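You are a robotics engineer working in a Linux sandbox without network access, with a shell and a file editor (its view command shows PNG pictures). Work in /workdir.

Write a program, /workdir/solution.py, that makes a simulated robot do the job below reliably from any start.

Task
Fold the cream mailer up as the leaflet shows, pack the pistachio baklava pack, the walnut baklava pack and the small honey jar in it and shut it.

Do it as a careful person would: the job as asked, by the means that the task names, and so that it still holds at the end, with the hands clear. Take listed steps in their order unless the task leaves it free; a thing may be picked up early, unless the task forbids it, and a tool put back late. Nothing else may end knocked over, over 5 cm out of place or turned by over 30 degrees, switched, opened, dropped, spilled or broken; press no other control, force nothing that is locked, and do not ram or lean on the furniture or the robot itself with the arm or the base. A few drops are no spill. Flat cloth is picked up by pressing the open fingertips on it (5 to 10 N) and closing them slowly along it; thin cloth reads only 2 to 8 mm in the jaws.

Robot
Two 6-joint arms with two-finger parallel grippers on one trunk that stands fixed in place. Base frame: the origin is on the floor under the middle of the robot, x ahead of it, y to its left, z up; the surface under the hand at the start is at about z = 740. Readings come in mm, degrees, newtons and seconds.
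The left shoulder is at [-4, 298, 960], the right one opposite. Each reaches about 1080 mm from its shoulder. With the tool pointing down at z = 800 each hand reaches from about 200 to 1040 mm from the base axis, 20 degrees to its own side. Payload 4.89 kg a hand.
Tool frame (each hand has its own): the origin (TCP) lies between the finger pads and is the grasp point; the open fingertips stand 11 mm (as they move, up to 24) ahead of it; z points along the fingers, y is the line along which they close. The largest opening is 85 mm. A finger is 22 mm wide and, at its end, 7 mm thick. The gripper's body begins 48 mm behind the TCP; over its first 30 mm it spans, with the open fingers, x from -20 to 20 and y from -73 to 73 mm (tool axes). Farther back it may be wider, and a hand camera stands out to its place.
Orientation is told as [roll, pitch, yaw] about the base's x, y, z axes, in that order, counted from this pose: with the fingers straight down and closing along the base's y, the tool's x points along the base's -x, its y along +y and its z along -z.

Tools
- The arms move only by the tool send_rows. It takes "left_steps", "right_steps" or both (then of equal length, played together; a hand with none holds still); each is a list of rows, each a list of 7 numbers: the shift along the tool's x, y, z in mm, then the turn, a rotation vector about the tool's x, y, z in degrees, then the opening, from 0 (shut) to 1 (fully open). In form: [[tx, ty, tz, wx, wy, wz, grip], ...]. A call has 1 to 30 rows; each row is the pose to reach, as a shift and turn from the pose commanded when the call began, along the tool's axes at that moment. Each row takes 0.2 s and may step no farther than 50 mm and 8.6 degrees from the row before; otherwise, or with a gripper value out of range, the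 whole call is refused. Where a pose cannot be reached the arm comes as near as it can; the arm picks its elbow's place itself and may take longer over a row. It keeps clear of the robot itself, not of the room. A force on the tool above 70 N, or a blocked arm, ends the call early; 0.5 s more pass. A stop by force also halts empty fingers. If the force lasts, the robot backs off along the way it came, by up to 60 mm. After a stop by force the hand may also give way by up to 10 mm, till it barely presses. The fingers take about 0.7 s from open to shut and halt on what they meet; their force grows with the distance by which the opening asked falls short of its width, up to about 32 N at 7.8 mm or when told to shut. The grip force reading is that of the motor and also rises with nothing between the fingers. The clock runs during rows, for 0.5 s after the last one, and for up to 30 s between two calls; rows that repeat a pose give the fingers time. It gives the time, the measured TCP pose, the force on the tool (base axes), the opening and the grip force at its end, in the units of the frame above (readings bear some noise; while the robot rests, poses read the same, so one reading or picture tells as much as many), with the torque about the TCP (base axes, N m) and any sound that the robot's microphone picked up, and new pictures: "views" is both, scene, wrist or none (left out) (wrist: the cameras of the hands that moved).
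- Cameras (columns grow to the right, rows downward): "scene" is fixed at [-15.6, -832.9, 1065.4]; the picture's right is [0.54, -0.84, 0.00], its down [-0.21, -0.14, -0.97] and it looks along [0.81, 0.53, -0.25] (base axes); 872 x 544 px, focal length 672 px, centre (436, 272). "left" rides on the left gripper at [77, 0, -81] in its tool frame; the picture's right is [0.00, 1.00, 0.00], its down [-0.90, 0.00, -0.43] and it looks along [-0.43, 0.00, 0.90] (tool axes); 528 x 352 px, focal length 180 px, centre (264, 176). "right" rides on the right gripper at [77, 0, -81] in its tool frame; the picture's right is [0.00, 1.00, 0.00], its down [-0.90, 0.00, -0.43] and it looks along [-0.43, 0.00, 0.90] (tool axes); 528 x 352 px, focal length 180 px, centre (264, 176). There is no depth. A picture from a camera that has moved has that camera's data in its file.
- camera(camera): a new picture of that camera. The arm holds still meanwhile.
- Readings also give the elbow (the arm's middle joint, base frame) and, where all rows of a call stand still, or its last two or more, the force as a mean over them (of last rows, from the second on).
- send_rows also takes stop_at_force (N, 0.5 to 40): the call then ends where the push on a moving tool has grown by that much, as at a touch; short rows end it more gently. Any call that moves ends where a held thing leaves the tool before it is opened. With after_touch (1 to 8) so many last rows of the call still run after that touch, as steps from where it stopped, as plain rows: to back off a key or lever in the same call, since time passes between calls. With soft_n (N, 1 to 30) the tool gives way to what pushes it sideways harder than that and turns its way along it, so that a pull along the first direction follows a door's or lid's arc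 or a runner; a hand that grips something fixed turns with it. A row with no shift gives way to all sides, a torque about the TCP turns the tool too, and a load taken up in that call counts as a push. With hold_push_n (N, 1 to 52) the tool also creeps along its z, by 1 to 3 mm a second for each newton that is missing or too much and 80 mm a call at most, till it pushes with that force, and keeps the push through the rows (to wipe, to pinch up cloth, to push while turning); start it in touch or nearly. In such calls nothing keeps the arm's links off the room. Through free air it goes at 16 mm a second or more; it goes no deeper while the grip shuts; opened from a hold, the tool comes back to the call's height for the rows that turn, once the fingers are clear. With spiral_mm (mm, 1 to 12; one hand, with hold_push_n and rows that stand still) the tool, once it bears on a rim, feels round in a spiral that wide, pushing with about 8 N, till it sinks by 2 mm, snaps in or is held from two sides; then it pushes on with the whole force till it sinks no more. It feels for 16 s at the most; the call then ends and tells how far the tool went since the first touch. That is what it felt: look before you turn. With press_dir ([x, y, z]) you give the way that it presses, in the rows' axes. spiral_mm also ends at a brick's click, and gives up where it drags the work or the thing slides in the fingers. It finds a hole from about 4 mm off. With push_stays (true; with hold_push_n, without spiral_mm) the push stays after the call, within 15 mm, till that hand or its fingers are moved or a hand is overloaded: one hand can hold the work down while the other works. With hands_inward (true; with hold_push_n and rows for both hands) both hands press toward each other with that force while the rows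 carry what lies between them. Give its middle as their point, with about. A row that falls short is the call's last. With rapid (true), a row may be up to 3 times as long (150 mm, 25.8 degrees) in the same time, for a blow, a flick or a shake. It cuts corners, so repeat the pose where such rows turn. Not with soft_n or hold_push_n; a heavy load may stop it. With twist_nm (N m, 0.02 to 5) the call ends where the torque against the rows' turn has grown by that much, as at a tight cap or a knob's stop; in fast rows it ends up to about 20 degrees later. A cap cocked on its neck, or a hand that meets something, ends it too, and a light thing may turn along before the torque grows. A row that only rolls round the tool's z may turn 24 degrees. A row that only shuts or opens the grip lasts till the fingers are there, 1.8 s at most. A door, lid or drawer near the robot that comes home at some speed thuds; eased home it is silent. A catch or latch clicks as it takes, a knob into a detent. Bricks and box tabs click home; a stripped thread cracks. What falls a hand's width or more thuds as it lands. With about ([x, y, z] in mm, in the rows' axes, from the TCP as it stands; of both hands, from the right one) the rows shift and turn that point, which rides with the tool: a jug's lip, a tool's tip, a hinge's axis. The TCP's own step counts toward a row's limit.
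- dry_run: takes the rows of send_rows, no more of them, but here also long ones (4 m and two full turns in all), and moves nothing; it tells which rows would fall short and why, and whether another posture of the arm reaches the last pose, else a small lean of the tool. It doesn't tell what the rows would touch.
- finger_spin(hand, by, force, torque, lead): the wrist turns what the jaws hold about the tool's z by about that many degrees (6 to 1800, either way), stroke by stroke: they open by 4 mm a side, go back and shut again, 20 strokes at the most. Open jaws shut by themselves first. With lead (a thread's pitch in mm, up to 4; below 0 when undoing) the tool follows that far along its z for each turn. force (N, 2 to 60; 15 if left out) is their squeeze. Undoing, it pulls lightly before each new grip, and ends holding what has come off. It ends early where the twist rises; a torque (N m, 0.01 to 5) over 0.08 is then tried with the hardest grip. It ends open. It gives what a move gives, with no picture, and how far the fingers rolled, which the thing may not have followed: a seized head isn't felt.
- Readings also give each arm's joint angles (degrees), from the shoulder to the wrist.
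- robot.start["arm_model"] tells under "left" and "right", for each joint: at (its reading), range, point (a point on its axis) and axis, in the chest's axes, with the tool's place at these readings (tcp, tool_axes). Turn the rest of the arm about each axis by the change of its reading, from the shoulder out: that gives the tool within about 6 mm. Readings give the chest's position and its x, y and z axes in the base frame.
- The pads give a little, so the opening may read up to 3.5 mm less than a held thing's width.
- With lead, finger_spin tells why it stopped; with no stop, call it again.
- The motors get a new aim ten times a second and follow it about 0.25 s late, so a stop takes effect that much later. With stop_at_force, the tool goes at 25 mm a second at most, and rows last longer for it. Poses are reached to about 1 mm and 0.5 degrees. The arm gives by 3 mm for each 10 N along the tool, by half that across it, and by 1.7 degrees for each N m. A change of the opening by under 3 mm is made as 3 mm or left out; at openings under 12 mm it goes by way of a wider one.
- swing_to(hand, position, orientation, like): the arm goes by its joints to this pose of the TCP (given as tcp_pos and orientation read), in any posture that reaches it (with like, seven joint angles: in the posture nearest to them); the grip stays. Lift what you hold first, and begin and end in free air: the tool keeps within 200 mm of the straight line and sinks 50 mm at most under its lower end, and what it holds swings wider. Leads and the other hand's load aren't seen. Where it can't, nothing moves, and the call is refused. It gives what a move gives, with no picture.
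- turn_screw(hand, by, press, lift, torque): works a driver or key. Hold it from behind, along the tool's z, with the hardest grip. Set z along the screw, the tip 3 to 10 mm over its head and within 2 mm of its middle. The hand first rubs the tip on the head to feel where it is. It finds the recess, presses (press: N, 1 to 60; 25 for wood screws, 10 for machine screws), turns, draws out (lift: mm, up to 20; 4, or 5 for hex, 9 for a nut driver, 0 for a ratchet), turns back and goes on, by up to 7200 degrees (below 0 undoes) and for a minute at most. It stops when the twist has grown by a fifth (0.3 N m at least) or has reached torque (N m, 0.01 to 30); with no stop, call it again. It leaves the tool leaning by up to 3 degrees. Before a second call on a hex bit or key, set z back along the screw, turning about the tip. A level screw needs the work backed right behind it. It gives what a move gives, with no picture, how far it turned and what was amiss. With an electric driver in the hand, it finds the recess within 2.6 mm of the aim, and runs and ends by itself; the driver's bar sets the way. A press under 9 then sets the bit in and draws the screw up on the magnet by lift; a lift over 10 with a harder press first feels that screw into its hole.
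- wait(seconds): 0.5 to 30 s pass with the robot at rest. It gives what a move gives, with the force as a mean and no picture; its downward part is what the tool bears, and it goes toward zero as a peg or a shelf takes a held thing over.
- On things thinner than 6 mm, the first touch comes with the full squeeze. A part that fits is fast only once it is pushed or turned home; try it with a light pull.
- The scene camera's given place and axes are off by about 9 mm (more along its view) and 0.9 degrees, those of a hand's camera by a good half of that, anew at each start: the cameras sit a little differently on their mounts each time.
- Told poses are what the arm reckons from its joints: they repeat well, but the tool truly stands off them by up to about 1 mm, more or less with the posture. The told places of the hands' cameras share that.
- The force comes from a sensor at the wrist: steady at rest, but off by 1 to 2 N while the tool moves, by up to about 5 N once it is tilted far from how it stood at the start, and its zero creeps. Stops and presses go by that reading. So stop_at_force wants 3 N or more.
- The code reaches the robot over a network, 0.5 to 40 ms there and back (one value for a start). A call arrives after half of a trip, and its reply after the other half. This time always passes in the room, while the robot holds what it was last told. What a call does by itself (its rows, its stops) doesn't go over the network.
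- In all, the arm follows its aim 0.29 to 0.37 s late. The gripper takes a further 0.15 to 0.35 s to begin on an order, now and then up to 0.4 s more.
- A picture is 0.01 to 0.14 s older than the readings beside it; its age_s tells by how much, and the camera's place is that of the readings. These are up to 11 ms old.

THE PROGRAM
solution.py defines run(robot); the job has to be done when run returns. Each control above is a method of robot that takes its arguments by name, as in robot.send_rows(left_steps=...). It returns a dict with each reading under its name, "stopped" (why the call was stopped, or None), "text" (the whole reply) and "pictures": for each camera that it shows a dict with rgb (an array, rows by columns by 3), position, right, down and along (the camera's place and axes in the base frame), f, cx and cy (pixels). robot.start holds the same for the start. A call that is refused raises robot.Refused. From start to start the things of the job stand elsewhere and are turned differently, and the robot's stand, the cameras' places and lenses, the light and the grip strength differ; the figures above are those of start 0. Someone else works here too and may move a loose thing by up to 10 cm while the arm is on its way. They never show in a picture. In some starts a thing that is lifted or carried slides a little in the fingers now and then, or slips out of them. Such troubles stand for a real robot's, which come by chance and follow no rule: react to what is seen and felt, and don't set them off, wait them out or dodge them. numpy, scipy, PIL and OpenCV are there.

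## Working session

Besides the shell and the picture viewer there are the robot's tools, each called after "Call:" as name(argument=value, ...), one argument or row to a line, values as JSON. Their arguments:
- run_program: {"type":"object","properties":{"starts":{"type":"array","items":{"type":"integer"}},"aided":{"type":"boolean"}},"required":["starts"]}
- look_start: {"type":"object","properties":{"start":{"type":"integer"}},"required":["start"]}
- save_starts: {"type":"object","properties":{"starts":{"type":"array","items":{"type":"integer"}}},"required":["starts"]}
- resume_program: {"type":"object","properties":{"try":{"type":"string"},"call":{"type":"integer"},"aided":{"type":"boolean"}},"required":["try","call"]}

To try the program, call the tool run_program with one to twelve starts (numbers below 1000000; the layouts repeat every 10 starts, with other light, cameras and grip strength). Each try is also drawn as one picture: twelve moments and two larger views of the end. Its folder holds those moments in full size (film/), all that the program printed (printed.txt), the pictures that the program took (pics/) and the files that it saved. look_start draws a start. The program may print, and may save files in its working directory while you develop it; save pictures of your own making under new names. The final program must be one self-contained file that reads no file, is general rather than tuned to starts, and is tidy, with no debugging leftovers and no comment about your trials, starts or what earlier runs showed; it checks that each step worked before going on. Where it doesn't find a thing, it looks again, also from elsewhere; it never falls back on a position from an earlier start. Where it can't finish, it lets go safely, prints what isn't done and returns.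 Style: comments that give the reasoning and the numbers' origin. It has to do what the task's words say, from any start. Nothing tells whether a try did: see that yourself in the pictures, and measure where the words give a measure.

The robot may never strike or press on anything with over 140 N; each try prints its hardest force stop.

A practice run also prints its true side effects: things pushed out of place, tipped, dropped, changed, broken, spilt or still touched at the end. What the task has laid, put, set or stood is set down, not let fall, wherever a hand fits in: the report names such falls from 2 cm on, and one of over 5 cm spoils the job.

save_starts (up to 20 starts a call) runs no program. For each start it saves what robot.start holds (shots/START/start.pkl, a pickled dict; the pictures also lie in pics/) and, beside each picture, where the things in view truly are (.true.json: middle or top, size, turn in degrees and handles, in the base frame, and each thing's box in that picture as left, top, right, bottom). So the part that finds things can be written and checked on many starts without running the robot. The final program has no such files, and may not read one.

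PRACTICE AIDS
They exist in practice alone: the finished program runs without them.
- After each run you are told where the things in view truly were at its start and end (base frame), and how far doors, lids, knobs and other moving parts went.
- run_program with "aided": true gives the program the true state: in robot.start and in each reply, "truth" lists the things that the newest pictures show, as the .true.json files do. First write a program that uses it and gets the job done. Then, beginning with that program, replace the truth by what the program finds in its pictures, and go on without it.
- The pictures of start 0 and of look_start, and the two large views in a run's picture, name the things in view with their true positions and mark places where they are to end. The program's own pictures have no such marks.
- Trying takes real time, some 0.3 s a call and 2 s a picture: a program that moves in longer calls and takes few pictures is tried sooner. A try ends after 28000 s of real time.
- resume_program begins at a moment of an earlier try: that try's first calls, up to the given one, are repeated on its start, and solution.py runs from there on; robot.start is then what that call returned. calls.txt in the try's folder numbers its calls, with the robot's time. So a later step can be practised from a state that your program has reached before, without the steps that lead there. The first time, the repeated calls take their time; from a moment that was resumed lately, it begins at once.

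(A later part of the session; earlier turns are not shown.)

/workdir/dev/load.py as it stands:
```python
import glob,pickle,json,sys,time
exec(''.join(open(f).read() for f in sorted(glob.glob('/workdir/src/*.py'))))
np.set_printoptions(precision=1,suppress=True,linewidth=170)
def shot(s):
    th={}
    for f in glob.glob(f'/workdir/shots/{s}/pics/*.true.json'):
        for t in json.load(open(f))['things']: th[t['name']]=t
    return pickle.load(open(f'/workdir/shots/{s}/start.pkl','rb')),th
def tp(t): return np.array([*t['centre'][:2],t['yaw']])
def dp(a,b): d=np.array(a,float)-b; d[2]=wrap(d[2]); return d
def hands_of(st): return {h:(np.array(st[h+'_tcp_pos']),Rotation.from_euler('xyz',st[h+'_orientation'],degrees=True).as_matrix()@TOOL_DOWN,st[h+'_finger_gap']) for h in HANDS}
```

```bash
cd /workdir && cat src/50_scene.py src/60_job.py dev/hooks.py dev/extra.py dev/mk.py
```

```text
# ---------------------------------------------------------------- knowing the scene, getting about

def panel_points(corners):
    low, high = corners.min(0), corners.max(0)
    grid = np.stack(np.meshgrid(*(np.arange(a + 5, b, 10) for a, b in zip(low, high))), -1).reshape(-1, 2)
    points = np.vstack([corners, along_outline(corners, 6)[0], grid[depth_in(corners, grid) > 3]])
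    return np.c_[points, np.full(len(points), CARD / 2)]


PANEL_POINTS = {name: panel_points(panel[3]) for name, panel in PANELS.items()}


def card_points(angles):
    frames = placed(angles)
    return np.vstack([points @ frames[name][0].T + frames[name][1] for name, points in PANEL_POINTS.items()])


def thing_points(name, pose):
    shape = THINGS[name][0]
    rim = along_outline(convex(shape[:, :2]), 8)[0]
    return on_table(pose, prism(np.vstack([rim, rim / 2]), shape[:, 2].max()))


class Scene:
    """What is known of the table, the mailer and the things, and how the hands get about in it."""

    def __init__(self, robot):
        self.arms = Arms(robot)
        self.box = None         # the mailer's pose
        self.angles = {}        # its creases; none listed lie flat
        self.edge = None        # a pose on the table's edge
        self.things = {}        # name: pose

    def in_base(self, side, tcp, R, box=None):
        """Base-frame pose of a right-hand pose in the box frame, mirrored to `side`."""
        box = self.box if box is None else box
        tcp, R = mirrored(side, tcp, R)
        return on_table(box, tcp), turn(Z, box[2]) @ R

    def obstacles(self, hand):
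        other = OTHER[hand]
        points = [hand_points(*self.arms.pose(other), self.arms.opening[other])]
        if self.box is not None:
            points.append(on_table(self.box, card_points(self.angles)))
        return np.vstack(points + [thing_points(*item) for item in self.things.items()])

    def clearance(self, hand, pose, gap, obstacles):
        """Room round the hand at a pose; below 0 where the arm cannot reach it."""
        points = hand_points(*pose, gap)
        over = points[:, 2] - TABLE
        if self.edge is not None:
            over = np.maximum(over, -relative(self.edge, points)[:, 1])
        return min(distance_to_hand(obstacles, *pose, gap), over.min(),
                   4 * spare_reach(hand, *pose))

    def travel(self, hand, tcp, R, gap):
        """Take a hand to a pose by the shortest of some detours that keeps it clear."""
        arms, obstacles = self.arms, self.obstacles(hand)
        start, end = arms.aim[hand], (tcp, R)
        gaps = {arms.opening[hand], gap}

        def room(poses):
            return min(self.clearance(hand, pose, g, obstacles) for pose in poses for g in gaps)

        def eased(pose, up, back):
            homeward = unit((SHOULDER[hand] - pose[0]) * [1, 1, 0])
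            return pose[0] + up * Z + back * homeward, pose[1]

        wanted = min(25, room([start, end]) - 2)
        best = (-1e9, None)
        for up, back in ((0, 0), (50, 0), (30, 60), (110, 30), (60, 140), (190, 70), (150, 200), (280, 130)):
            corners = [eased(start, up, back), eased(end, up, back), end] if up else [end]
            poses = [p for a, b in zip([start] + corners, corners) for p in blend(hand, a, b, 18)]
            best = max(best, (room(poses), corners), key=lambda b: b[0])
            if best[0] >= wanted:
                break
        if best[0] < min(wanted, 2):
            raise Trouble(f'the {hand} hand finds no free way')
        way = [(*corner, gap) for corner in best[1]]
        for _ in range(2):
            arms.fly(hand, way, rest=2)
            if norm(arms.pose(hand)[0] - tcp) < 3:
                return
            way = way[-1:]
        raise Trouble(f'the {hand} hand does not get where it should')

    def look(self, hand, target, distance=330, tilt=0, spin=0):
        """A hand camera's view of a point, in the part of the picture that the fingers leave free."""
        toward = unit([-0.27, 0, 1])
        while True:
            tcp = target + 250 * Z
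            for _ in range(3):
                R = with_spin(hand, tcp, leaning(target - SHOULDER[hand], tilt), spin)
                tcp = target - R @ (CAMERA_MOUNT + distance * toward)
            if stretch(hand, tcp, R) < FULL_STRETCH - 30 or tilt > 55:
                break
            tilt += 4
        self.travel(hand, tcp, R, 85)
        return self.arms.view(hand)

    def park(self, hand):
        """Out of the other hand's way: short of the box, to the arm's own side and high up."""
        middle = on_table(self.box, np.zeros(3))
        ahead = unit((middle - SHOULDER[hand]) * [1, 1, 0])
        outward = np.cross(Z, ahead) * np.sign(SHOULDER[hand][1])
        tcp = middle - 250 * ahead + 110 * outward + 290 * Z
        self.travel(hand, tcp, with_spin(hand, tcp, leaning(ahead, 10), 0), 85)

    def near_hand(self, point):
        return min(HANDS, key=lambda hand: norm(point[:2] - SHOULDER[hand][:2]))

    # ------------------------------------------------------------ the first survey

    def spot_blank(self):
        """A rough pose of the flat blank: from the pictures at hand, else by looking about."""
        views = [self.arms.view(c, p) for c, p in self.arms.robot.start['pictures'].items()]
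        spots = [np.array([x, y, TABLE]) for x in (700, 900) for y in (0, -350, 350)]
        while True:
            pose, match = max(map(search_blank, views), key=lambda found: found[1])
            if match > 0.42:        # clutter alone matches up to 0.35
                return pose
            if not spots:
                raise Trouble('the flat mailer is not to be seen')
            spot = spots.pop(0)
            views = [self.look(self.near_hand(spot), spot, 430)]

    def see_blank(self, hand, distance=380, spin=0):
        """Look at the flat blank and note its pose; gives the view."""
        for attempt in range(4):
            view = self.look(hand, on_table(self.box, 60 * Y), distance + 25 * attempt, 0, spin - 30 * attempt)
            pose, agreed = fit_blank(view, self.box)
            if agreed < 0.6:
                pose, agreed = fit_blank(view, search_blank(view)[0])
            if agreed > 0.4:
                self.box = pose
                return view
        raise Trouble('the flat mailer is lost from sight')

    def survey(self):
        """Find the blank, true both hand cameras up on it, then find the edge and the things."""
        self.box = self.spot_blank()
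        near = self.near_hand(self.box)
        seen = []
        for hand in (OTHER[near], near):
            self.park(OTHER[hand])
            for _ in range(3):      # views that disagree mean that the blank was moved meanwhile
                views, poses = [], []
                for distance, spin in ((340, -65), (400, 0), (340, 65)):
                    views.append(self.see_blank(hand, distance, spin))
                    poses.append(self.box)
                fix, pose, misfit = calibrate(views, poses)
                if misfit < 0.45:
                    break
            else:
                raise Trouble(f'the {hand} camera gives no steady view of the mailer')
            self.arms.fix[hand], self.box = fix, pose
            seen += views
        self.edge = find_table_edge(seen, self.box)
        if self.edge is None:
            raise Trouble("the table's edge is not to be seen")
        for name in THINGS:
            self.find(name, seen)

    def find(self, name, views=()):
        """Note a thing's pose: from the given views, else by looking along the table."""
        here = relative(self.edge, on_table(self.box, np.zeros(3)))[0]
        first = 1 if name == JAR else -1
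        spots = [on_table(self.edge, [here + side * x, y, 0])
                 for x, y in ((300, 150), (330, 330), (480, 150)) for side in (first, -first)]
        if name in self.things:
            spots.insert(0, on_table(self.things.pop(name), np.zeros(3)))
        while True:
            fits = [f for f in (find_thing(view, name, self.edge) for view in views) if f]
            if fits:
                self.things[name] = max(fits, key=lambda f: f[1])[0]
                return self.things[name]
            if not spots:
                raise Trouble(f'the {name} is not to be seen')
            spot = spots.pop(0)
            hand = self.near_hand(spot)
            self.park(OTHER[hand])
            views = [self.look(hand, spot, 330, 15)]


# ---------------------------------------------------------------- the job

class Job(Scene):
    """The leaflet's steps, the packing and the shutting."""

    side = 1    # the side from which the back wall is raised; the other hand faces the front

    def work(self, side, poses, gap=0, stride=12.0, **options):
        """Lead a hand through right-hand poses in the box frame, mirrored to its `side`."""
        return self.arms.move(HAND_OF[side], [(*self.in_base(side, *p[:2]), p[2] if len(p) > 2 else gap)
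                                              for p in poses], stride, **options)

    def approach(self, side, pose, offset, gap=0):
        """Travel to a stand-off `offset` (box frame) from a pose."""
        self.travel(HAND_OF[side], *self.in_base(side, pose[0] + offset, pose[1]), gap)

    def leave(self, side, offset):
        self.arms.shift(HAND_OF[side], turn(Z, self.box[2]) @ (np.array(offset) * [side, 1, 1]))

    def edge_y(self, x=0.0):
        """Where the table's edge passes under the box frame's line at x."""
        a, b = relative(self.box, on_table(self.edge, [[0, 0, 0], [100, 0, 0]]))
        return a[1] + (x - a[0]) * (b[1] - a[1]) / (b[0] - a[0])

    # ------------------------------------------------------------ to the table's edge

    def slide_room(self, target):
        """Least room between the things and the card while it slides straight to `target`."""
        change = np.r_[target[:2] - self.box[:2], wrap(target[2] - self.box[2])]
        card = cKDTree(card_points(self.angles)[:, :2])
        return {name: min(card.query(relative(self.box + u * change, thing_points(name, pose))[:, :2])[0].min()
                          for u in np.linspace(0.15, 1, 10))
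                for name, pose in self.things.items()}

    def edge_place(self):
        """Pose at the table's edge, and side, that leave the arms most reach and the things most room."""
        here = relative(self.edge, on_table(self.box, np.zeros(3)))[0]
        things = np.vstack([thing_points(*item) for item in self.things.items()])
        options = []
        for shift in range(-200, 201, 10):
            target = np.r_[on_table(self.edge, [here + shift, -EDGE_Y, 0])[:2], self.edge[2]]
            room = min(self.slide_room(target).values())
            for side in (1, -1):
                poses = [(s, self.in_base(s, *pose, target)) for s, pose in edge_poses(side)]
                spare = min(spare_reach(HAND_OF[s], *pose) for s, pose in poses)
                free = min(distance_to_hand(things, *pose, 0) for _, pose in poses)
                margins = np.array([spare / 2, room, free])
                options.append((min(margins.min(), 25) + 0.05 * margins.clip(None, 40).sum() - 0.005 * abs(shift),
                                target, side, margins))
        return max(options, key=lambda o: o[0])[1:]

    def slide_blank(self, target):
        """Slide and turn the flat blank under both fingertips, watching it follow."""
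        arms, hand = self.arms, self.near_hand(target)
        side = 1 if hand == 'right' else -1
        self.park(OTHER[hand])
        # On the narrow side panels the table resists a turn less than the fingers' span can
        # give. Both fingertips must bear, so the hand leans only about their line.
        R = axes_from(leaning(Y, 8), -Y)
        pose = fingertip_on(np.array([TOP_X + 3, 12, CARD + 1]), -Z, R, 85), R
        self.approach(side, pose, 30 * Z, 85)
        self.work(side, [pose], 85, 15)
        arms.press(hand, 12)
        for _ in range(7):
            change = np.r_[target[:2] - self.box[:2], wrap(target[2] - self.box[2])]
            print('  change', change)
            if norm(change[:2]) < 1.5 and abs(change[2]) < 0.6:
                break
            tcp, R = arms.aim[hand]
            grasp = relative(self.box, tcp)
            ahead = change * [1.2, 1.2, 1]      # the card slips and lags by about a quarter
            way = [(on_table(self.box + u * ahead, grasp), turn(Z, u * ahead[2]) @ R)
                   for u in np.linspace(0, 1, 5)[1:]]
            arms.move(hand, way, 8, rest=2, hold_push_n=12, press_dir=(R.T @ -Z).tolist(), push_stays=True)
            view = arms.view(hand)
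            self.box, agreed = max((fit_blank(view, self.box + share * ahead) for share in (0.6, 0.75, 0.9)),
                                   key=lambda fit: fit[1])
            print('  agreed', agreed)
            if agreed < 0.1:
                break
        arms.shift(hand, 40 * Z)
        self.see_blank(hand)

    def bring_to_edge(self):
        """Flat card gives a finger no hold, so its front is slid out over the table's edge."""
        target, self.side, margins = self.edge_place()
        print('place', target, self.side, margins)
        for _ in range(4):
            self.slide_blank(target)
            print('slid', self.box - target, self.edge_y(-135), self.edge_y(135))
            if max(abs(self.edge_y(x) - EDGE_Y) for x in (-135, 135)) < 4:
                return
        raise Trouble("the mailer is not at the table's edge")

    # ------------------------------------------------------------ steps 2 to 5: the walls

    def hold(self, side, pose, newtons=25):
        """Pin the floor down with shut fingers: a crease takes ten times the mailer's weight."""
        self.approach(side, pose, -120 * pose[1][:, 2])
        self.work(side, [(pose[0] - 25 * pose[1][:, 2], pose[1]), (pose[0] + Z, pose[1])], stride=20)
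        self.arms.press(HAND_OF[side], newtons)

    def release(self, side):
        """Take the load off straight up, so as not to drag the card, then back out."""
        hand = HAND_OF[side]
        tcp, R = self.arms.aim[hand]
        self.arms.fly(hand, [(tcp + k * Z, R) for k in (3, 6, 10)] + [(tcp + 20 * Z - 110 * R[:, 2], R)], 30)

    def overbend(self, side, keys, name, start, peak=163):
        """Push a wall over and let it come back; hand and wall give by some 13 degrees."""
        self.work(side, [pushing(keys, name, a) for a in np.linspace(start, peak, 24)])
        self.arms.wait(10)      # a crease held this long comes back 8 degrees less
        self.note('  peak')
        self.work(side, [pushing(keys, name, a) for a in np.linspace(peak - 6, 68, 12)])

    def raise_back_wall(self):
        side, arms = self.side, self.arms
        edge, under = self.edge_y(), pushing(BACK_KEYS, 'back', 42)
        self.approach(side, under, [110, 10, 40])
        self.approach(-side, see_saw(edge, 0), [0, -10, 25], 85)
        self.work(-side, [see_saw(edge, tilt) for tilt in range(0, 38, 4)], 85, 6, rest=1)
        self.note('tipped')
        self.work(side, [(under[0] + [70, 10, 5], under[1]), under], rest=1)
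        self.note('under')
        self.work(-side, [see_saw(edge, tilt) for tilt in range(30, -7, -4)], 85, 6)
        self.note('laid')
        arms.press(HAND_OF[-side], 28)
        self.note('held')
        self.overbend(side, BACK_KEYS, 'back', 46)
        self.note('rest')
        self.leave(side, [90, 30, 60])
        self.release(-side)
        self.angles.update({'back': 84, 'lid': -6, ('wing', side): 10, ('back ear', 1): -12, ('back ear', -1): -12})

    def raise_front_wall(self):
        side = self.side
        self.hold(side, FRONT_HOLD, 30)
        self.see_box(-side)
        under = pushing(FRONT_KEYS, 'front', -20)
        self.approach(-side, under, [0, -35, -5])
        self.work(-side, [under])
        self.overbend(-side, FRONT_KEYS, 'front', -10)
        self.leave(-side, [0, -50, 50])
        self.angles.update({'front': 84, ('front ear', 1): -12, ('front ear', -1): -12})
        self.see_box(-side)
        self.release(side)

    def fold_ear(self, side, name):
        """Sweep an ear round with a fingertip; from 165 degrees it comes back to about 92."""
        entry = round_ear(name, EAR_KEYS[name][0][0])
        self.approach(side, entry, -55 * entry[1][:, 2])
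        self.work(side, [round_ear(name, a) for a in np.linspace(EAR_KEYS[name][0][0], 148, 19)])
        self.arms.wait(6)
        tcp, R = round_ear(name, 58)
        self.work(side, [round_ear(name, a) for a in np.linspace(138, 58, 7)] + [(tcp - 100 * R[:, 2], R)], stride=20)
        self.angles[name, side] = 90

    def right_wall(self, name):
        """A crease stays wherever it is left within some 15 degrees, so a push sets a wall upright."""
        way = [pushing(WALL_KEYS[name], name, a) for a in (58, 70, 80, 88, 95)]
        away = [90, 30, 60] if name == 'back' else [0, -15, 50]
        self.approach(self.side, way[0], away)
        self.work(self.side, way, rest=2)
        self.note('  nudge')
        self.work(self.side, way[-2::-1])
        self.leave(self.side, away)
        self.note('  after')

    def roll_side(self, side):
        self.approach(side, SIDE_LIFT[0], [-10, -35, 10], 85)
        self.work(side, SIDE_LIFT + SIDE_OVER + SIDE_DOWN, stride=8)
        self.work(side, SIDE_PINCH, stride=3, rest=4)
        self.note('pinched %.1f' % self.arms.gap(HAND_OF[side]))
        tcp, R, gap = jaws(75, 30, 8, 13, 20)
        self.work(side, [(tcp, R)], gap, rest=2)
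        self.work(side, [(tcp - 85 * R[:, 2], R, gap), (STRIP_PRESS[0] + 10 * Z, STRIP_PRESS[1]), STRIP_PRESS], stride=20)
        print(self.arms.press(HAND_OF[side], 24, 11).get('heard'))
        self.note('pressed')
        self.leave(side, [0, 0, 40])
        self.angles.update({(name, side): 90 for name in ('outer', 'top', 'inner', 'front ear', 'back ear')})

    def fold_ears(self, side):
        self.hold(-side, FLOOR_HOLD, 32)
        self.see_box(side)
        for name in EAR_KEYS:
            self.fold_ear(side, name)
            self.see_box(side)


def edge_poses(side):
    """(hand's side, pose) for the most stretched and lowest poses at the table's edge."""
    tcp, R = pushing(BACK_KEYS, 'back', 42)
    poses = [(side, (tcp + [x, x / 7, 0], R)) for x in (0, 35, 70)] + [(side, pushing(BACK_KEYS, 'back', 60))]
    return poses + [(s, pose) for s in (1, -1) for pose in (FLOOR_HOLD, round_ear('back ear', -50))]


# ======== dev hooks
import pickle
np.set_printoptions(precision=1, suppress=True, linewidth=200)
TRUTH = {}; SEEN = set(); KEEP = []
_take = Arms.take
def take(self, reply):
    if reply.get('truth'):
        SEEN.clear()
        for t in reply['truth']: TRUTH[t['name']] = t; SEEN.add(t['name'])
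    extra = [l for l in reply.get('text', '').split('\n') if l and not l.startswith(('left', 'right', 't:', 'chest', 'stops so', 'age', 'pict', 'taken'))]
    if extra and 'push' not in ' '.join(extra)[:60]: print('   !', ' / '.join(extra)[:230])
    return _take(self, reply)
Arms.take = take
def key_of(n):
    w = n[13:].split(); s = {'left': -1, 'right': 1}.get(w[0])
    if s: return {'front ear': 'front ear', 'back ear': 'back ear', 'outer wall': 'outer', 'wall top': 'top', 'inner wall': 'inner', 'lid wing': 'wing'}[' '.join(w[1:])], s
    return w[0]
def short(k): return k if isinstance(k, str) else ''.join(w[0] for w in k[0].split()) + 'LR'[k[1] > 0]
def true_angles(seen=True): return {key_of(n): t['now'] for n, t in TRUTH.items() if 'now' in t and (n in SEEN or not seen)}
def true_box():
    m = TRUTH['cream mailer']; return np.array([*m['centre'][:2], m['yaw']], float)
LAST = {}
def changed():
    c = {k: a for k, a in true_angles().items() if abs(a - LAST.get(k, 0)) > 0.9}; LAST.update(c)
    return ' '.join('%s=%.0f' % (short(k), a) for k, a in c.items())
def note(self, tag, cam='scene'):
    F = {h: (self.arms.force(h) @ turn(Z, self.box[2])).round(1).tolist() for h in HANDS}
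    if cam: self.arms.view(cam)
    if not TRUTH: return print(tag, F)
    d = true_box() - self.box; d[2] = wrap(d[2]); d[:2] = d[:2] @ turn(Z, self.box[2])[:2, :2]
    print(tag, 'L', *F['left'], 'R', *F['right'], '|', d.round() + 0 if 'cream mailer' in SEEN else '?', TRUTH['cream mailer'].get('tilt') or '', changed())
Job.note = note
def state(job): return repr({'box': job.box.round(2).tolist(), 'angles': job.angles, 'edge': job.edge.round(2).tolist(), 'side': job.side, 'things': {n: p.round(1).tolist() for n, p in job.things.items()}, 'fix': {h: f.round(2).tolist() for h, f in job.arms.fix.items()}, 'opening': {h: float(g) for h, g in job.arms.opening.items()}})
def mark(job, tag):
    job.arms.take(job.arms.robot.wait(seconds=.5)); open('marks.txt', 'a').write('%s|%.1f|%s\n' % (tag, job.arms.readings['t'], state(job)))
def restore(job, S):
    job.box = np.array(S['box']); job.angles = S['angles']; job.edge = np.array(S['edge']); job.side = S['side']
    job.things = {n: np.array(p) for n, p in S['things'].items()}; job.arms.fix = {h: np.array(f) for h, f in S['fix'].items()}; job.arms.opening = S['opening']
def run(robot):
    job = Job(robot)
    if RESUME: restore(job, RESUME)
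    for step in STEPS:
        try: exec(step, globals(), {'j': job})
        except Trouble as e: print('TROUBLE', step, e); break
        mark(job, step)
    if KEEP: pickle.dump(KEEP, open('keep.pkl', 'wb'))
def box_view(self, side, eye=(190, -170, 220), target=(20, 10, 35)):
    hand = HAND_OF[side]; eye = np.array(eye, float); sight = unit(np.array(target) - eye)
    R0 = axes_from(sight, -Z); R = R0 @ turn(Y, 18)
    self.travel(hand, *self.in_base(side, eye - R @ CAMERA_MOUNT, R), 85)
    return self.arms.view(hand)
def see_box(self, side):
    v = box_view(self, side); hand = HAND_OF[side]
    KEEP.append(dict(camera=hand, picture=v.picture, hands={h: (*self.arms.pose(h), self.arms.gap(h)) for h in HANDS}, fix=self.arms.fix[hand], box=self.box.copy(), angles=dict(self.angles), tbox=true_box(), tang=true_angles(False), seen=list(true_angles()), edge=self.edge, things={n: TRUTH.get(n) for n in THINGS}))
    self.note('see', None); self.box = true_box(); self.angles.update({k: a for k, a in true_angles().items() if abs(a) > 1 or k in self.angles})
Job.see_box = see_box
def crease_test(j):
    j.hold(1, FRONT_HOLD, 30); j.see_box(-1)
    P = lambda a: pushing(FRONT_KEYS, 'front', a)
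    j.approach(-1, P(60), [0, -50, 30]); j.work(-1, [P(60)])
    def cyc(tag, peak, secs, low=66):
        j.work(-1, [P(a) for a in np.linspace(70, peak, 12)], rest=3); j.note(tag + ' peak')
        if secs: j.arms.take(j.arms.robot.wait(seconds=secs)); j.note('   after hold')
        j.work(-1, [P(a) for a in np.linspace(peak - 6, low, 10)]); j.note('   rest')
    cyc('again', 164, 0); cyc('again', 164, 0); cyc('hold10', 164, 10); cyc('hold25', 164, 25)
    j.arms.take(j.arms.robot.wait(seconds=20)); j.note('later')
def ear_steps(j, side, name, keys=None):
    j.hold(-side, FLOOR_HOLD); j.see_box(side); walls = {w: j.angles[w] for w in ('front', 'back')}
    A = np.linspace(0, 145, 8); sweep = [pushing(keys or EAR_KEYS[name], (name, 1), a, walls) for a in A]
    behind = sweep[0][0] + [0, 43, 0], sweep[0][1]
    j.approach(side, behind, [36, 0, 8]); j.note('off'); j.work(side, [behind], rest=1); j.note('behind')
    j.work(side, [(sweep[0][0] + [0, 20, 0], sweep[0][1])], rest=1); j.note('half')
    for a, p in zip(A, sweep): j.work(side, [p], rest=1); j.note('%d' % a)
    for a, p in list(zip(A, sweep))[-2:-5:-1]: j.work(side, [p], rest=1); j.note('%d' % a)
def dry(j, side, pose, tag=''):
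    a = j.arms; h = HAND_OF[side]; p0, R0 = a.pose(h); q, Q = j.in_base(side, *pose[:2])
    t = a.robot.dry_run(**{h + '_steps': [np.r_[R0.T @ (q - p0), turn_vector(R0.T @ Q), 0].tolist()]})['text']
    print(tag, round(stretch(h, q, Q)), 'ok' if 'every row' in t else t.split('(row 1:')[-1][:150])
def probe(j):
    print(j.arms.readings['right_joint angles'], relative(j.box, j.arms.pose('right')[0]))
    for lean in (55, 45):
        for yaw in (0, 15, 30):
            R = turn(Z, yaw) @ from_front(lean)
            for tip in ([192, -95, -22], [192, -50, -32], [160, -47, 40]): dry(j, 1, (tip - 11 * R[:, 2], R), '%d %d %s' % (lean, yaw, tip))
def closeup(j, side, eye, target, up=18):
    hand = HAND_OF[side]; eye = np.array(eye, float); R = axes_from(unit(np.array(target) - eye), -Z) @ turn(Y, up)
    j.travel(hand, *j.in_base(side, eye - R @ CAMERA_MOUNT, R), 85); return j.arms.view(hand)
def tabs(j):
    j.release(-1); j.park('right')
    for tip, R in (([215, 42, 14], axes_from(leaning(Y, 15), -Y)), ([110, -2, 75], axes_from(leaning(Y, 12), -Y))):
        j.travel('left', *j.in_base(-1, tip - 11 * R[:, 2], R), 85); j.arms.view('left')
def press_top(j, side):
    R = from_front(15); h = HAND_OF[side]
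    pose = pressing(88, 0, R, 0, 64)
    j.approach(side, pose, 25 * Z); j.work(side, [pose], rest=1); j.note('above')
    for n in (6, 12, 25):
        r = j.arms.press(h, n); print([l for l in r['text'].split('\n') if not l.startswith(('left', 'right', 'chest'))], [k for k in r if not k.startswith(('left', 'right', 'chest'))]); j.note('press %d z=%.1f' % (n, j.arms.pose(h)[0][2] - pose[0][2] - 740))
    j.leave(side, [0, 0, 30]); j.note('off'); j.see_box(side)
"""mk.py [run:mark] step... -> solution.py (dev build); prints the call to resume from"""
import sys,glob,re
a=sys.argv[1:]; S='None'
if re.match(r'\d+_start\d+:',a[0]):
    run,tag=a.pop(0).split(':',1); L=[l.split('|') for l in open(f'/workdir/runs/{run}/marks.txt') if tag in l.split('|')[0]][-1]; S=L[2].strip()
    c=[l.split() for l in open(f'/workdir/runs/{run}/calls.txt') if 'wait' in l]; print('resume',run,'call',min(c,key=lambda w:abs(float(w[1])-float(L[1])))[0])
src=''.join(open(f).read() for f in sorted(glob.glob('/workdir/src/*.py')))
out=src+open('/workdir/dev/hooks.py').read()+open('/workdir/dev/extra.py').read()+'\nRESUME = %s\nSTEPS = %r\n'%(S.replace('np.float64',''),[s if '(' in s else 'j.%s()'%s for s in a])
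compile(out,'solution.py','exec'); open('/workdir/solution.py','w').write(out)
```

Call:
resume_program(
  try="029_start8",
  call=137,
  aided=true,
)

```text
start 8: the program ran to its end; ended at 340 s after 33 calls; force stops 0; side effects: none; picture: runs/031_start8/film.png
truly, at the start (base frame, mm): cream mailer middle [699.0, -322.0, 741.0], turned -126.0 degrees; pistachio baklava pack middle [934.0, -87.0, 754.0], turned -95.0 degrees; cream mailer inside top [702.0, -324.0, 743.0], turned -126.0 degrees; walnut baklava pack middle [978.0, -278.0, 754.0], turned -11.0 degrees; small honey jar middle [618.0, -639.0, 756.0], turned -164.0 degrees; cream mailer right front ear middle [562.0, -365.0, 741.0], turned to -0.0 degrees (shut 90.0, open 0.0); cream mailer right inner wall middle [587.0, -477.0, 741.0], turned to 0.0 degrees (shut 90.0, open 0.0); cream mailer right wall top middle [607.0, -450.0, 741.0], turned to 0.0 degrees (shut 90.0, open 0.0); cream mailer right outer wall middle [626.0, -422.0, 741.0], turned to -0.0 degrees (shut 90.0, open 0.0); cream mailer left front ear middle [697.0, -178.0, 741.0], turned to -0.0 degrees (shut 90.0, open 0.0); cream mailer front wall middle [629.0, -271.0, 741.0], turned to 0.0 degrees (shut 90.0, open 0.0); cream mailer right back ear middle [701.0, -465.0, 741.0], turned to 0.0 degrees (shut 90.0, open 0.0); cream mailer left wall top middle [791.0, -194.0, 741.0], turned to 0.0 degrees (shut 90.0, open 0.0); cream mailer left inner wall middle [811.0, -167.0, 741.0], turned to 0.0 degrees (shut 90.0, open 0.0); cream mailer left outer wall middle [772.0, -221.0, 741.0], turned to -0.0 degrees (shut 90.0, open 0.0)
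truly, at the end (base frame, mm): cream mailer middle [607.0, -299.0, 741.0], turned -136.0 degrees; pistachio baklava pack middle [934.0, -87.0, 754.0], turned -95.0 degrees; cream mailer inside top [610.0, -302.0, 743.0], turned -136.0 degrees; walnut baklava pack middle [978.0, -278.0, 754.0], turned -11.0 degrees; small honey jar middle [618.0, -639.0, 756.0], turned -164.0 degrees; cream mailer right wall top middle [542.0, -361.0, 802.0], turned to 93.4 degrees (shut 90.0, open 0.0); cream mailer right lid wing middle [576.0, -418.0, 858.0], turned to 7.9 degrees (shut 90.0, open 0.0); cream mailer lid middle [654.0, -348.0, 857.0], turned to -9.9 degrees (shut 90.0, open 0.0); cream mailer right inner wall middle [545.0, -358.0, 772.0], turned to 85.9 degrees (shut 90.0, open 0.0); cream mailer right outer wall middle [539.0, -363.0, 772.0], turned to 89.6 degrees (shut 90.0, open 0.0); cream mailer front wall middle [568.0, -258.0, 772.0], turned to 89.4 degrees (shut 90.0, open 0.0); cream mailer tuck flap middle [664.0, -359.0, 937.0], turned to -0.0 degrees (shut 90.0, open 0.0); cream mailer back wall middle [646.0, -340.0, 772.0], turned to 89.1 degrees (shut 90.0, open 0.0); cream mailer left wall top middle [673.0, -237.0, 802.0], turned to 93.5 degrees (shut 90.0, open 0.0); cream mailer left front ear middle [651.0, -214.0, 771.0], turned to 89.5 degrees (shut 90.0, open 0.0); cream mailer left lid wing middle [730.0, -276.0, 857.0], turned to 0.0 degrees (shut 90.0, open 0.0)
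truly, parts that move: cream mailer right front ear turns from 90 (shut) to 0 (open) degrees: -0 at the start, -0 to 90 on the way, 89.5 at the end; cream mailer right inner wall turns from 90 (shut) to 0 (open) degrees: 0 at the start, -0.1 to 109 on the way, 85.9 at the end; cream mailer right wall top turns from 90 (shut) to 0 (open) degrees: 0 at the start, 0 to 98.5 on the way, 93.4 at the end; cream mailer right outer wall turns from 90 (shut) to 0 (open) degrees: -0 at the start, -0 to 90.4 on the way, 89.6 at the end; cream mailer left front ear turns from 90 (shut) to 0 (open) degrees: -0 at the start, -0 to 90 on the way, 89.5 at the end; cream mailer front wall turns from 90 (shut) to 0 (open) degrees: 0 at the start, 0 to 90.9 on the way, 89.4 at the end; cream mailer right back ear turns from 90 (shut) to 0 (open) degrees: 0 at the start, 0 to 90 on the way, 89.5 at the end; cream mailer left wall top turns from 90 (shut) to 0 (open) degrees: 0 at the start, 0 to 98.8 on the way, 93.5 at the end
pinched 9.7 L 1.5 -5.6 31.5 R 5.4 0.8 3.3 | [0. 3. 1.]  back=86 front=89 beL=84 feL=86 iR=109 tR=71 beR=90 feR=90 oR=90 wR=8
   ! heard: click, click
click, click
pressed L 1.3 -4.1 30.6 R -2.2 -0.6 23.5 | [0. 3. 1.]  back=88 iR=86 tR=95
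see L 1.1 -4.8 31.4 R 0.1 0.2 -1.6 | [0. 3. 1.]  lid=-10 tR=93
see L -0.2 -0.8 -0.9 R 4.0 -2.9 31.3 | [-1. -1.  0.]  
pinched 9.7 L -1.0 -3.8 4.1 R 1.7 -1.5 30.0 | [0. 1. 0.]  beL=90 feL=90 oL=90 tL=72 iL=108
   ! heard: click, click
click, click
pressed L 3.7 -5.1 23.6 R 2.1 -2.7 31.7 | [0. 1. 0.]  back=89 tL=95 iL=86
see L -0.4 -0.1 -0.6 R -0.1 -0.5 -1.3 | [1. 1. 0.]  tL=94
```

```bash
cd /workdir && cat src/30_vision.py src/35_items.py dev/opt.py
```

```text
# ---------------------------------------------------------------- pictures

class View:
    """A picture, with its camera moved by `fix` (3 shifts, 3 turns, in the camera's axes).

    `hands` holds each hand's (TCP, axes, opening), so that what they hide is known.
    """

    def __init__(self, camera, picture, hands, fix=np.zeros(6)):
        self.picture = dict(picture)
        if camera in hands:     # tied to the TCP reading, so that eye and hand share their error
            self.picture['position'] = hands[camera][0] + hands[camera][1] @ CAMERA_MOUNT
        self.rgb = np.asarray(picture['rgb'], np.float32)
        self.light = cv2.GaussianBlur(self.rgb[..., 0], (0, 0), 0.6)   # cream is brightest in red
        self.focus = picture['f']
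        self.centre = np.array([picture['cx'], picture['cy']]) - 0.5
        self.correct(fix)
        hidden = np.zeros(self.light.shape, np.uint8)
        for hand, (tcp, R, gap) in hands.items():
            for middle, axes, half in gripper_parts(gap):
                corners = tcp + (middle + (BOX_CORNERS * half) @ axes.T) @ R.T
                if ((corners - self.eye) @ self.axes[2]).min() > 5:
                    pixels = self.project(corners).clip(-9999, 9999).astype(np.int32)
                    cv2.fillConvexPoly(hidden, cv2.convexHull(pixels), 1)
        hidden[[0, -1]] = hidden[:, [0, -1]] = 1
        self.room = cv2.distanceTransform(1 - hidden, cv2.DIST_L2, 3)

    def correct(self, fix):
        told = np.array([self.picture[k] for k in ('right', 'down', 'along')], float)
        self.eye = np.asarray(self.picture['position'], float) + fix[:3] @ told
        self.axes = cv2.Rodrigues(np.radians(fix[3:]))[0].T @ told

    def project(self, points):
        q = (points - self.eye) @ self.axes.T
        return q[..., :2] / np.maximum(q[..., 2:], 1.0) * self.focus + self.centre

    def ground(self, pixels, height):
        """Where the rays through pixels meet the level `height` over the table."""
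        flat = (np.asarray(pixels, float) - self.centre) / self.focus
        rays = flat @ self.axes[:2] + self.axes[2]
        return self.eye + rays * (TABLE + height - self.eye[2]) / np.minimum(rays[..., 2:], -1e-3)

    def shows(self, pixels, margin=7):
        """Which pixels lie `margin` inside the picture and as far from any hand."""
        rows, columns = self.room.shape
        at = np.round(np.clip(pixels, 0, [columns - 1, rows - 1])).astype(int)
        return self.room[at[..., 1], at[..., 0]] > margin

    def sample(self, image, pixels):
        at = np.clip(pixels, -9, 9999).astype(np.float32)
        return cv2.remap(image, at, None, cv2.INTER_LINEAR, borderMode=cv2.BORDER_REPLICATE)

    def edges(self, points, normals, reach):
        """For rim points, the steepest drop of light within `reach` pixels along the normal.

        Gives the pixels of the drops, the picture's normals there and which were found.
        """
        pixels = self.project(points)
        tangent = self.project(points + np.cross(Z, normals)) - pixels
        across = tangent[:, ::-1] * [1, -1] / (np.linalg.norm(tangent, axis=1, keepdims=True) + 1e-9)
        across *= np.sign(((self.project(points + normals) - pixels) * across).sum(1))[:, None]
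        steps = np.arange(-reach - 1, reach + 1.01, 0.25)
        light = self.sample(self.light, pixels[:, None] + across[:, None] * steps[:, None])
        drop = light[:, :-6] - light[:, 6:]
        best = drop.argmax(1)
        each = np.arange(len(best))
        found = (best > 0) & (best < drop.shape[1] - 1) & self.shows(pixels)
        found &= drop[each, best] > 0.08 * light[each, best] + 3
        best = best.clip(1, drop.shape[1] - 2)
        a, b, c = (drop[each, best + k] for k in (-1, 0, 1))
        offset = steps[best + 3] + 0.125 * (a - c) / np.minimum(a - 2 * b + c, -1e-6)
        return pixels + across * offset.clip(-reach, reach)[:, None], across, found


def robust_step(misfit, x, scale, prior):
    """One Gauss-Newton step on misfit(x) in pixels; misfits beyond `scale` count less and less."""
    def stacked(v):
        return np.concatenate([misfit(v), prior(v)])

    now = stacked(x)
    slope = np.array([(stacked(x + e * 1e-3) - now) / 1e-3 for e in np.eye(len(x))]).T
    weight = np.ones(len(now))
    n = len(now) - len(prior(x))
    weight[:n] = 1 / np.sqrt(1 + (now[:n] / scale) ** 2)
    return x - np.linalg.lstsq(slope * weight[:, None], now * weight, rcond=None)[0]


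CELL = 6.0      # mm a cell in the maps from above


def slope_map(view):
    """Grid over the work area, and at each cell the direction in which the light rises."""
    grid = np.stack(np.meshgrid(np.arange(250, 1350, CELL), np.arange(-900, 900, CELL)), -1)
    pixels = view.project(np.dstack([grid, np.full(grid.shape[:2], TABLE)]))
    light = cv2.GaussianBlur(np.log(view.sample(view.light, pixels) + 20), (0, 0), 1.0)
    slope = np.dstack(np.gradient(light)[::-1])
    seen = cv2.erode(view.shows(pixels).astype(np.uint8), np.ones((5, 5), np.uint8))
    # Capped, so that a faint edge in dim light counts as much as a glaring one.
    return grid, slope / np.hypot(np.linalg.norm(slope, axis=2), 0.04)[..., None] * seen[..., None]


def search_blank(view):
    """Pose at which the flat blank's rim best meets dark-to-light steps, and that match (0..1)."""
    grid, slope = slope_map(view)
    slope = cv2.GaussianBlur(slope.astype(np.float32), (0, 0), 1.0)
    half = int(300 / CELL)
    best = (-1, None)
    for yaw in range(-180, 180, 3):
        R = turn(Z, yaw)
        cells = np.round((RIM @ R.T)[:, :2] / CELL).astype(int) + half
        stamp = np.zeros((2 * half + 1, 2 * half + 1, 2), np.float32)
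        np.add.at(stamp, (cells[:, 1], cells[:, 0]), -(RIM_NORMALS @ R.T)[:, :2] / len(RIM))
        match = sum(cv2.filter2D(slope[..., k], -1, stamp[..., k], borderType=cv2.BORDER_CONSTANT)
                    for k in (0, 1))
        cell = np.unravel_index(match.argmax(), match.shape)
        best = max(best, (match[cell], (*grid[cell], yaw)), key=lambda b: b[0])
    return np.array(best[1]), best[0]


def rim_edges(view, pose, reach):
    return view.edges(on_table(pose, RIM), RIM_NORMALS @ turn(Z, pose[2]).T, reach)


def rim_misfit(view, pose, edges):
    pixels, across, found = edges
    return ((view.project(on_table(pose, RIM[found])) - pixels[found]) * across[found]).sum(1)


def fit_blank(view, pose):
    """Pose of the flat blank refined on its rim, and the share of the rim that agrees."""
    for reach in (10, 8, 6, 4, 3, 2, 2):
        edges, start = rim_edges(view, pose, reach), pose
        for _ in range(2):
            pose = robust_step(lambda p: rim_misfit(view, p, edges), pose, reach / 3,
                               lambda p: (p - start) / 30)
    return pose, (abs(rim_misfit(view, pose, edges)) < 1.5).sum() / len(RIM)


def calibrate(views, poses):
    """A hand camera's fix and the blank's pose, from several views of the blank lying still.

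    `poses` are the views' own fits. Also gives the worst view's median misfit in pixels.
    """
    told_error = np.array([5, 5, 5, 0.5, 0.5, 0.5])      # as stated for the hand cameras
    x = np.r_[poses[0], np.zeros(6)]

    def misfits(v):
        for view in views:
            view.correct(v[3:])
        return [rim_misfit(view, v[:3], e) for view, e in zip(views, edges)]

    for reach in (5, 4, 3, 2, 2, 1.5):
        edges = [rim_edges(view, pose, reach) for view, pose in zip(views, poses)]
        for _ in range(3):
            x = robust_step(lambda v: np.concatenate(misfits(v)), x, reach / 4,
                            lambda v: v[3:] / told_error)
        worst = max(np.median(abs(m)) if len(m) > 60 else 9 for m in misfits(x))
        poses = [x[:3]] * len(views)
    return x[3:], x[:3], worst


def find_table_edge(views, blank):
    """The table's edge nearest the robot, as a pose on it whose y points onto the table."""
    maps = [slope_map(view) for view in views]
    points = maps[0][0].reshape(-1, 2) - blank[:2]
    slope = sum(m[1] for m in maps).reshape(-1, 2)
    near = np.linalg.norm(points, axis=1) < 500
    points, slope = points[near], slope[near]
    facing = np.degrees(np.arctan2(blank[1], blank[0])) - 90
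    best = (-1, None)
    for yaw in facing + np.arange(-75, 75, 1.0):
        inward = turn(Z, yaw)[:2, 1]
        votes, bins = np.histogram(points @ inward, np.arange(-420, 0, CELL), weights=slope @ inward)
        spot = blank[:2] + inward * (bins[votes.argmax()] + CELL / 2)
        best = max(best, (votes.max(), (*spot, yaw)), key=lambda b: b[0])
    edge = np.array(best[1])
    line = np.outer(np.arange(-450, 450, 5.0), X)
    for reach in (8, 5, 3, 2, 2):
        hits = []
        for view in views:
            points = on_table(edge, line)
            pixels, _, found = view.edges(points, np.tile(-turn(Z, edge[2])[:, 1], (len(line), 1)), reach)
            found &= np.all([depth_in(p[3], relative(blank, points)) < -12 for p in PANELS.values()], axis=0)
            if found.any():
                hits.append(relative(edge, view.ground(pixels[found], 0))[:, :2])
        if sum(map(len, hits)) < 60:
            return None
        hits = np.vstack(hits)
        fit = least_squares(lambda k: k[0] + k[1] * hits[:, 0] - hits[:, 1], [0, 0], loss='cauchy').x
        edge = np.r_[on_table(edge, fit[0] * Y)[:2], edge[2] + np.degrees(np.arctan(fit[1]))]
    return edge


# ---------------------------------------------------------------- the things to pack

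def prism(outline, height):
    return np.array([(x, y, z) for x, y in outline for z in (0, height)], float)


CIRCLE = np.array([(np.cos(a), np.sin(a)) for a in np.radians(np.arange(0, 360, 15))])
PACK_SHAPE = prism([(44, 22), (-44, 22), (-44, -22), (44, -22)], 28)
JAR_SHAPE = prism(21 * CIRCLE, 33)
JAR_TOP = np.c_[20 * CIRCLE, np.full(len(CIRCLE), 33)]
PISTACHIO, WALNUT, JAR = 'pistachio baklava pack', 'walnut baklava pack', 'small honey jar'
# name: (shape, hue, hue tolerance, least saturation): green, red and amber
THINGS = {PISTACHIO: (PACK_SHAPE, 110, 40, 0.25), WALNUT: (PACK_SHAPE, 0, 17, 0.38),
          JAR: (JAR_SHAPE, 40, 20, 0.42)}


def colour_mask(view, name):
    """Pixels of a thing's colour, once the grey of the table has taken out the colour cast."""
    rgb = cv2.GaussianBlur(view.rgb, (0, 0), 0.6)
    top = rgb.max(2)
    pale = (rgb.min(2) > 0.72 * top) & (top > 50) & (top < 235)
    if pale.any():
        grey = np.median(rgb[pale], axis=0)
        rgb = rgb * (grey.mean() / grey)
    hue, saturation, value = cv2.split(cv2.cvtColor(rgb, cv2.COLOR_RGB2HSV))
    _, own_hue, tolerance, least = THINGS[name]
    return (abs(wrap(hue - own_hue)) < tolerance) & (saturation > least) & (saturation * value > 10)


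def fit_thing(view, name, blob, level):
    """Pose at which a thing standing at `level` best covers a blob of pixels, and the overlap."""
    zoom = 4                                # drawn finer than the pixels, for a smooth overlap
    corner = blob.min(0) - 25
    size = (blob.max(0) - corner + 26)[::-1] * zoom

    def drawn(pixels):
        canvas = np.zeros(size, np.uint8)
        fine = np.round((pixels - corner + 0.5) * zoom - 0.5).clip(-9999, 9999).astype(np.int32)
        return cv2.fillConvexPoly(canvas, cv2.convexHull(fine), 1)

    if name == JAR:                         # its pale top is left out of blob and model alike
        seen = np.zeros(size // zoom, np.uint8)
        seen[tuple((blob - corner).T[::-1])] = 1
        seen = cv2.resize(seen, None, fx=zoom, fy=zoom, interpolation=cv2.INTER_NEAREST)
    else:                                   # the hull covers a pack's white lettering
        seen = drawn(np.vstack([blob + 0.25, blob - 0.25]))

    def overlap(pose):
        model = drawn(view.project(on_table(pose, THINGS[name][0] + level * Z)))
        if name == JAR:
            model &= 1 - drawn(view.project(on_table(pose, JAR_TOP + level * Z)))
        return np.count_nonzero(model & seen) / np.count_nonzero(model | seen)

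    middle = view.ground(blob.mean(0), level + 15)
    yaws = [0] if name == JAR else range(0, 180, 15)
    pose = max((np.array([*middle[:2], yaw]) for yaw in yaws), key=overlap)
    best = overlap(pose)
    moves = np.vstack([np.eye(3), -np.eye(3)])
    for stride in (6, 3, 1.5, 0.7, 0.3):
        while best > 0.1:
            score, trial = max(((overlap(pose + stride * m), pose + stride * m) for m in moves),
                               key=lambda t: t[0])
            if score <= best:
                break
            best, pose = score, trial
    return pose, best


def find_thing(view, name, edge, level=0.0):
    """Best (pose, overlap) of a thing standing on the table in this view, or None."""
    rows, columns = np.indices(view.light.shape)
    pixels = np.dstack([columns, rows])
    # The floor is brown like the honey, so what lies before the table's edge is left out.
    mask = colour_mask(view, name) & (relative(edge, view.ground(pixels, level))[..., 1] > 3)
    count, labels = cv2.connectedComponents(cv2.dilate(mask.astype(np.uint8), np.ones((2, 2), np.uint8)))
    sizes = np.bincount(labels[mask], minlength=count)
    fits = []
    for label in np.flatnonzero(sizes > 15):
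        blob = pixels[mask & (labels == label)]
        distance = norm(view.ground(blob.mean(0), level) - view.eye)
        span = np.ptp(view.project(view.ground(blob.mean(0), level) + THINGS[name][0]), axis=0).max()
        if distance < 900 and 0.4 < np.ptp(blob, axis=0).max() / span < 1.7 and view.shows(blob, 1).all():
            fits.append(fit_thing(view, name, blob, level))
    good = [f for f in fits if f[1] > (0.55 if name == JAR else 0.78)]
    return max(good, key=lambda f: f[1], default=None)
exec(open('/workdir/dev/load.py').read())
def _pts(c):
    e=along_outline(c,4)[0]; lo,hi=c.min(0),c.max(0)
    g=np.stack(np.meshgrid(np.arange(lo[0]+4,hi[0],8),np.arange(lo[1]+4,hi[1],8)),-1).reshape(-1,2)
    p=np.vstack([c,e,g[depth_in(c,g)>2]]); return np.c_[p,np.full(len(p),1.5)]
PP={n:_pts(p[3]) for n,p in PANELS.items()}
_cc={}
def cloud(ang,skip=()):
    k=(tuple(sorted((str(a),round(b,1)) for a,b in ang.items())),str(skip))
    if k not in _cc:
        F=placed(ang); N=[n for n in PP if n not in skip]
        _cc[k]=np.vstack([PP[n]@F[n][0].T+F[n][1] for n in N]),[n for n in N for _ in PP[n]]
    return _cc[k]
_gc={}
def parts(gap):
    k=round(gap)
    if k not in _gc:
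        P=gripper_parts(k); _gc[k]=tuple(np.array([p[i] for p in P]) for i in range(3))+(np.array([m+(BOX_CORNERS*h)@a.T for m,a,h in P]),)
    return _gc[k]
PN=['pad','back','link','coupler','inner','driver']*2+['palm','palm2','wrist','plug','bracket','camera']
def sdf(P,tcp,R,gap):
    m,a,h,_=parts(gap); L=(P-tcp)@R
    q=abs((L[None]-m[:,None])@a)-h[:,None]
    return np.linalg.norm(np.maximum(q,0),axis=2)+np.minimum(q.max(2),0)      # parts x points
def hand_points(tcp,R,gap):
    m,a,h,c=parts(gap); c=np.concatenate([c,(c+c[:,[1,0,3,2,5,4,7,6]])/2,(c*3+c[:,[1,0,3,2,5,4,7,6]])/4],1); return c.reshape(-1,3)@R.T+tcp
# stands: box pose in the base frame
CFG={'A':[(600,-308,-135),(680,-227,-135),(692,270,-90),(641,230,-90)],
     'B':[(690,-310,-108),(730,-260,-108),(750,150,-82),(700,150,-82)]}
def arm_terms(hand,cfg,tcp,R):
    M=turn(Z,cfg[2]); p=on_table(cfg,tcp); Rw=M@R; z=Rw[:,2]
    w=p-242*z-SHOULDER[hand]; sw=np.arctan2(w[1],w[0])-np.arcsin(WRIST_SIDE[hand]/max(140,norm(w[:2])))
    sing=np.degrees(np.arccos(abs(z@[-np.sin(sw),np.cos(sw),0])))
    link=wrist_link(hand,p,z)[0]
    f=wrist_link(hand,p,z)[1]; inn=norm([f[0],f[1],max(f[2],0)])+.1*min(f[2],0)
    return stretch(hand,p,Rw) if inn>500 else inn,spin_of(hand,p,Rw),sing,min([q[2]+220 for q in (w,w-100*link) if relative(cfg,q+SHOULDER[hand])[1]>-110]+[300])
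def terms(st,cfgs,sides,show=False):
    """st: dict ang,tcp,R,gap,contact(list),other(tcp,R,gap),edge,skip,extra"""
    P,names=cloud(st['ang'],st.get('skip',()))
    if 'tilt' in st: P=(P-[0,st['edge'],0])@turn(X,st['tilt']).T+[0,st['edge'],0]
    if 'extra' in st: P=np.vstack([P,st['extra']]); names=names+['extra']*len(st['extra'])
    tcp,R,gap=st['tcp'],st['R'],st.get('gap',0)
    near=np.flatnonzero(np.linalg.norm(P-(tcp-70*R[:,2]),axis=1)<150); P=P[near]
    r=[0.]*18; txt=''
    if len(P):
        d=sdf(P,tcp,R,gap)-1.5; req=np.full(len(P),float(st.get('want',9)))
        for c in st.get('contact',[]): req=np.minimum(req,.16*(np.linalg.norm(P-c,axis=1)-20))
        v=req-d; v[:,req<0]=-9; r=list(np.maximum(v.max(1),0)); i,j=np.unravel_index(v.argmax(),v.shape)
        txt='%s/%s %.0f(%.0f)'%(PN[i],names[near[j]],d[i,j],req[j])
    c=parts(gap)[3]@R.T+tcp; E=st.get('edge',-999); dz=c[...,2]; dy=E-c[...,1]
    t=np.where((dz>0)&(dy>0),np.hypot(dz,dy),np.maximum(dz,dy)).min(1); want=np.array([st.get('low',4),st.get('low',4),8,10,10,10]*2+[12]*6)
    r+=list(np.maximum(want-t,0)); txt+=' | table %s %.0f'%(PN[(want-t).argmax()],t[(want-t).argmax()])
    q=hand_points(tcp,R,gap); out=(q[:,1]>-15)&((abs(q[:,0])>225)|((q[:,1]>150)&(abs(q[:,0])>190)))
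    h=q[out,2].min() if out.any() else 99; r.append(max(45-h,0)); txt+=' things %.0f'%min(h,99)
    r+=list(st.get('more',[]))
    if 'slope' in st: r.append(max(R[2,2]+np.sin(np.radians(st['slope'])),0)*200)
    if 'other' in st:
        o=sdf(hand_points(*st['other']),tcp,R,gap).min(); o=min(o,sdf(hand_points(tcp,R,gap),*st['other']).min()); r.append(max(25-o,0)*.5); txt+=' | other %.0f'%o
    A=np.array([arm_terms(HAND_OF[s*st.get('hand',1)],c,*mirrored(s,tcp,R)) for s in sides for c in cfgs])
    r+=list(np.maximum(A[:,0]-790,0)*.3+np.maximum(205-A[:,0],0)*.3)+list(np.maximum(abs(A[:,1])-150,0)*.3)+list(np.maximum(25-A[:,2],0)*.4)+list(np.maximum(105-A[:,3],0)*.2)
    txt+=' | reach %d..%d spin %d..%d sing %d low %d'%(A[:,0].min(),A[:,0].max(),A[:,1].min(),A[:,1].max(),A[:,2].min(),A[:,3].min())
    return txt if show else r
def tune(keys,step,ats,cfg,sides=(1,),free=None,smooth=.04,iters=25,lock=()):
    """keys: rows (at, values..., along, camera); free: {column:(lo,hi)}"""
    keys=np.array(keys,float); R0=[axes_from(k[-6:-3],k[-3:]) for k in keys]; n=len(keys); free=free or {}; cols=list(free)
    def build(x):
        K=keys.copy(); x=x.reshape(n,-1)
        for i in range(n):
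            if i not in lock:
                R=R0[i]@cv2.Rodrigues(np.radians(x[i,:3]))[0]; K[i,-6:-3]=R[:,2]; K[i,-3:]=R[:,0]; K[i,cols]+=x[i,3:]
        return K
    memo={}
    def res(x):
        K=build(x); r=[]
        for a in ats:
            i=min(max(np.searchsorted(K[:,0],a)-1,0),n-2); k=(a,K[i:i+2].tobytes())
            if k not in memo: memo[k]=terms(step(K,a),CFG[cfg],sides)
            r+=memo[k]
        Rs=[axes_from(k[-6:-3],k[-3:]) for k in K]
        for a,b in zip(Rs,Rs[1:]): r+=list(turn_vector(a.T@b)*smooth)
        for c in cols: r+=list(np.maximum(free[c][0]-K[:,c],0)*2+np.maximum(K[:,c]-free[c][1],0)*2)
        return np.r_[r,x*.008]
    x=np.zeros(n*(3+len(cols))); r=res(x); lam=.05
    for it in range(iters):
        h=.5 if it<iters-8 else .15
        J=np.array([(res(x+e*h)-res(x-e*h))/(2*h) for e in np.eye(len(x))]).T; memo.clear()
        for _ in range(8):
            d=np.linalg.solve(J.T@J+lam*np.eye(len(x)),-J.T@r); r2=res(x+d)
            if r2@r2<r@r: break
            lam*=4
        if r2@r2>=r@r*.998: break
        x,r=x+d,r2; lam/=5
    K=build(x); K[:,-6:]=K[:,-6:].round(2); K[:,:-6]=K[:,:-6].round(0); print('cost %.1f'%(r@r)); report(K,step,ats,cfg,sides); return K
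def report(K,step,ats,cfg,sides=(1,),every=2):
    for k in K: print('    ('+', '.join('%g'%v for v in k)+'),')
    for a in list(ats)[::-1][::every][::-1]: print('%4d'%a,terms(step(K,a),CFG[cfg],sides,True))
def at_panel(ang,name,x,y,z=0):
    F,t=placed(ang)[name]; return F@[x,y,z]+t,F[:,2]
def ears(wall):   # ears levered back by an overbent wall
    return float(np.interp(wall,[134,141.5,150,156],[0,-14,-38,-45]))
```

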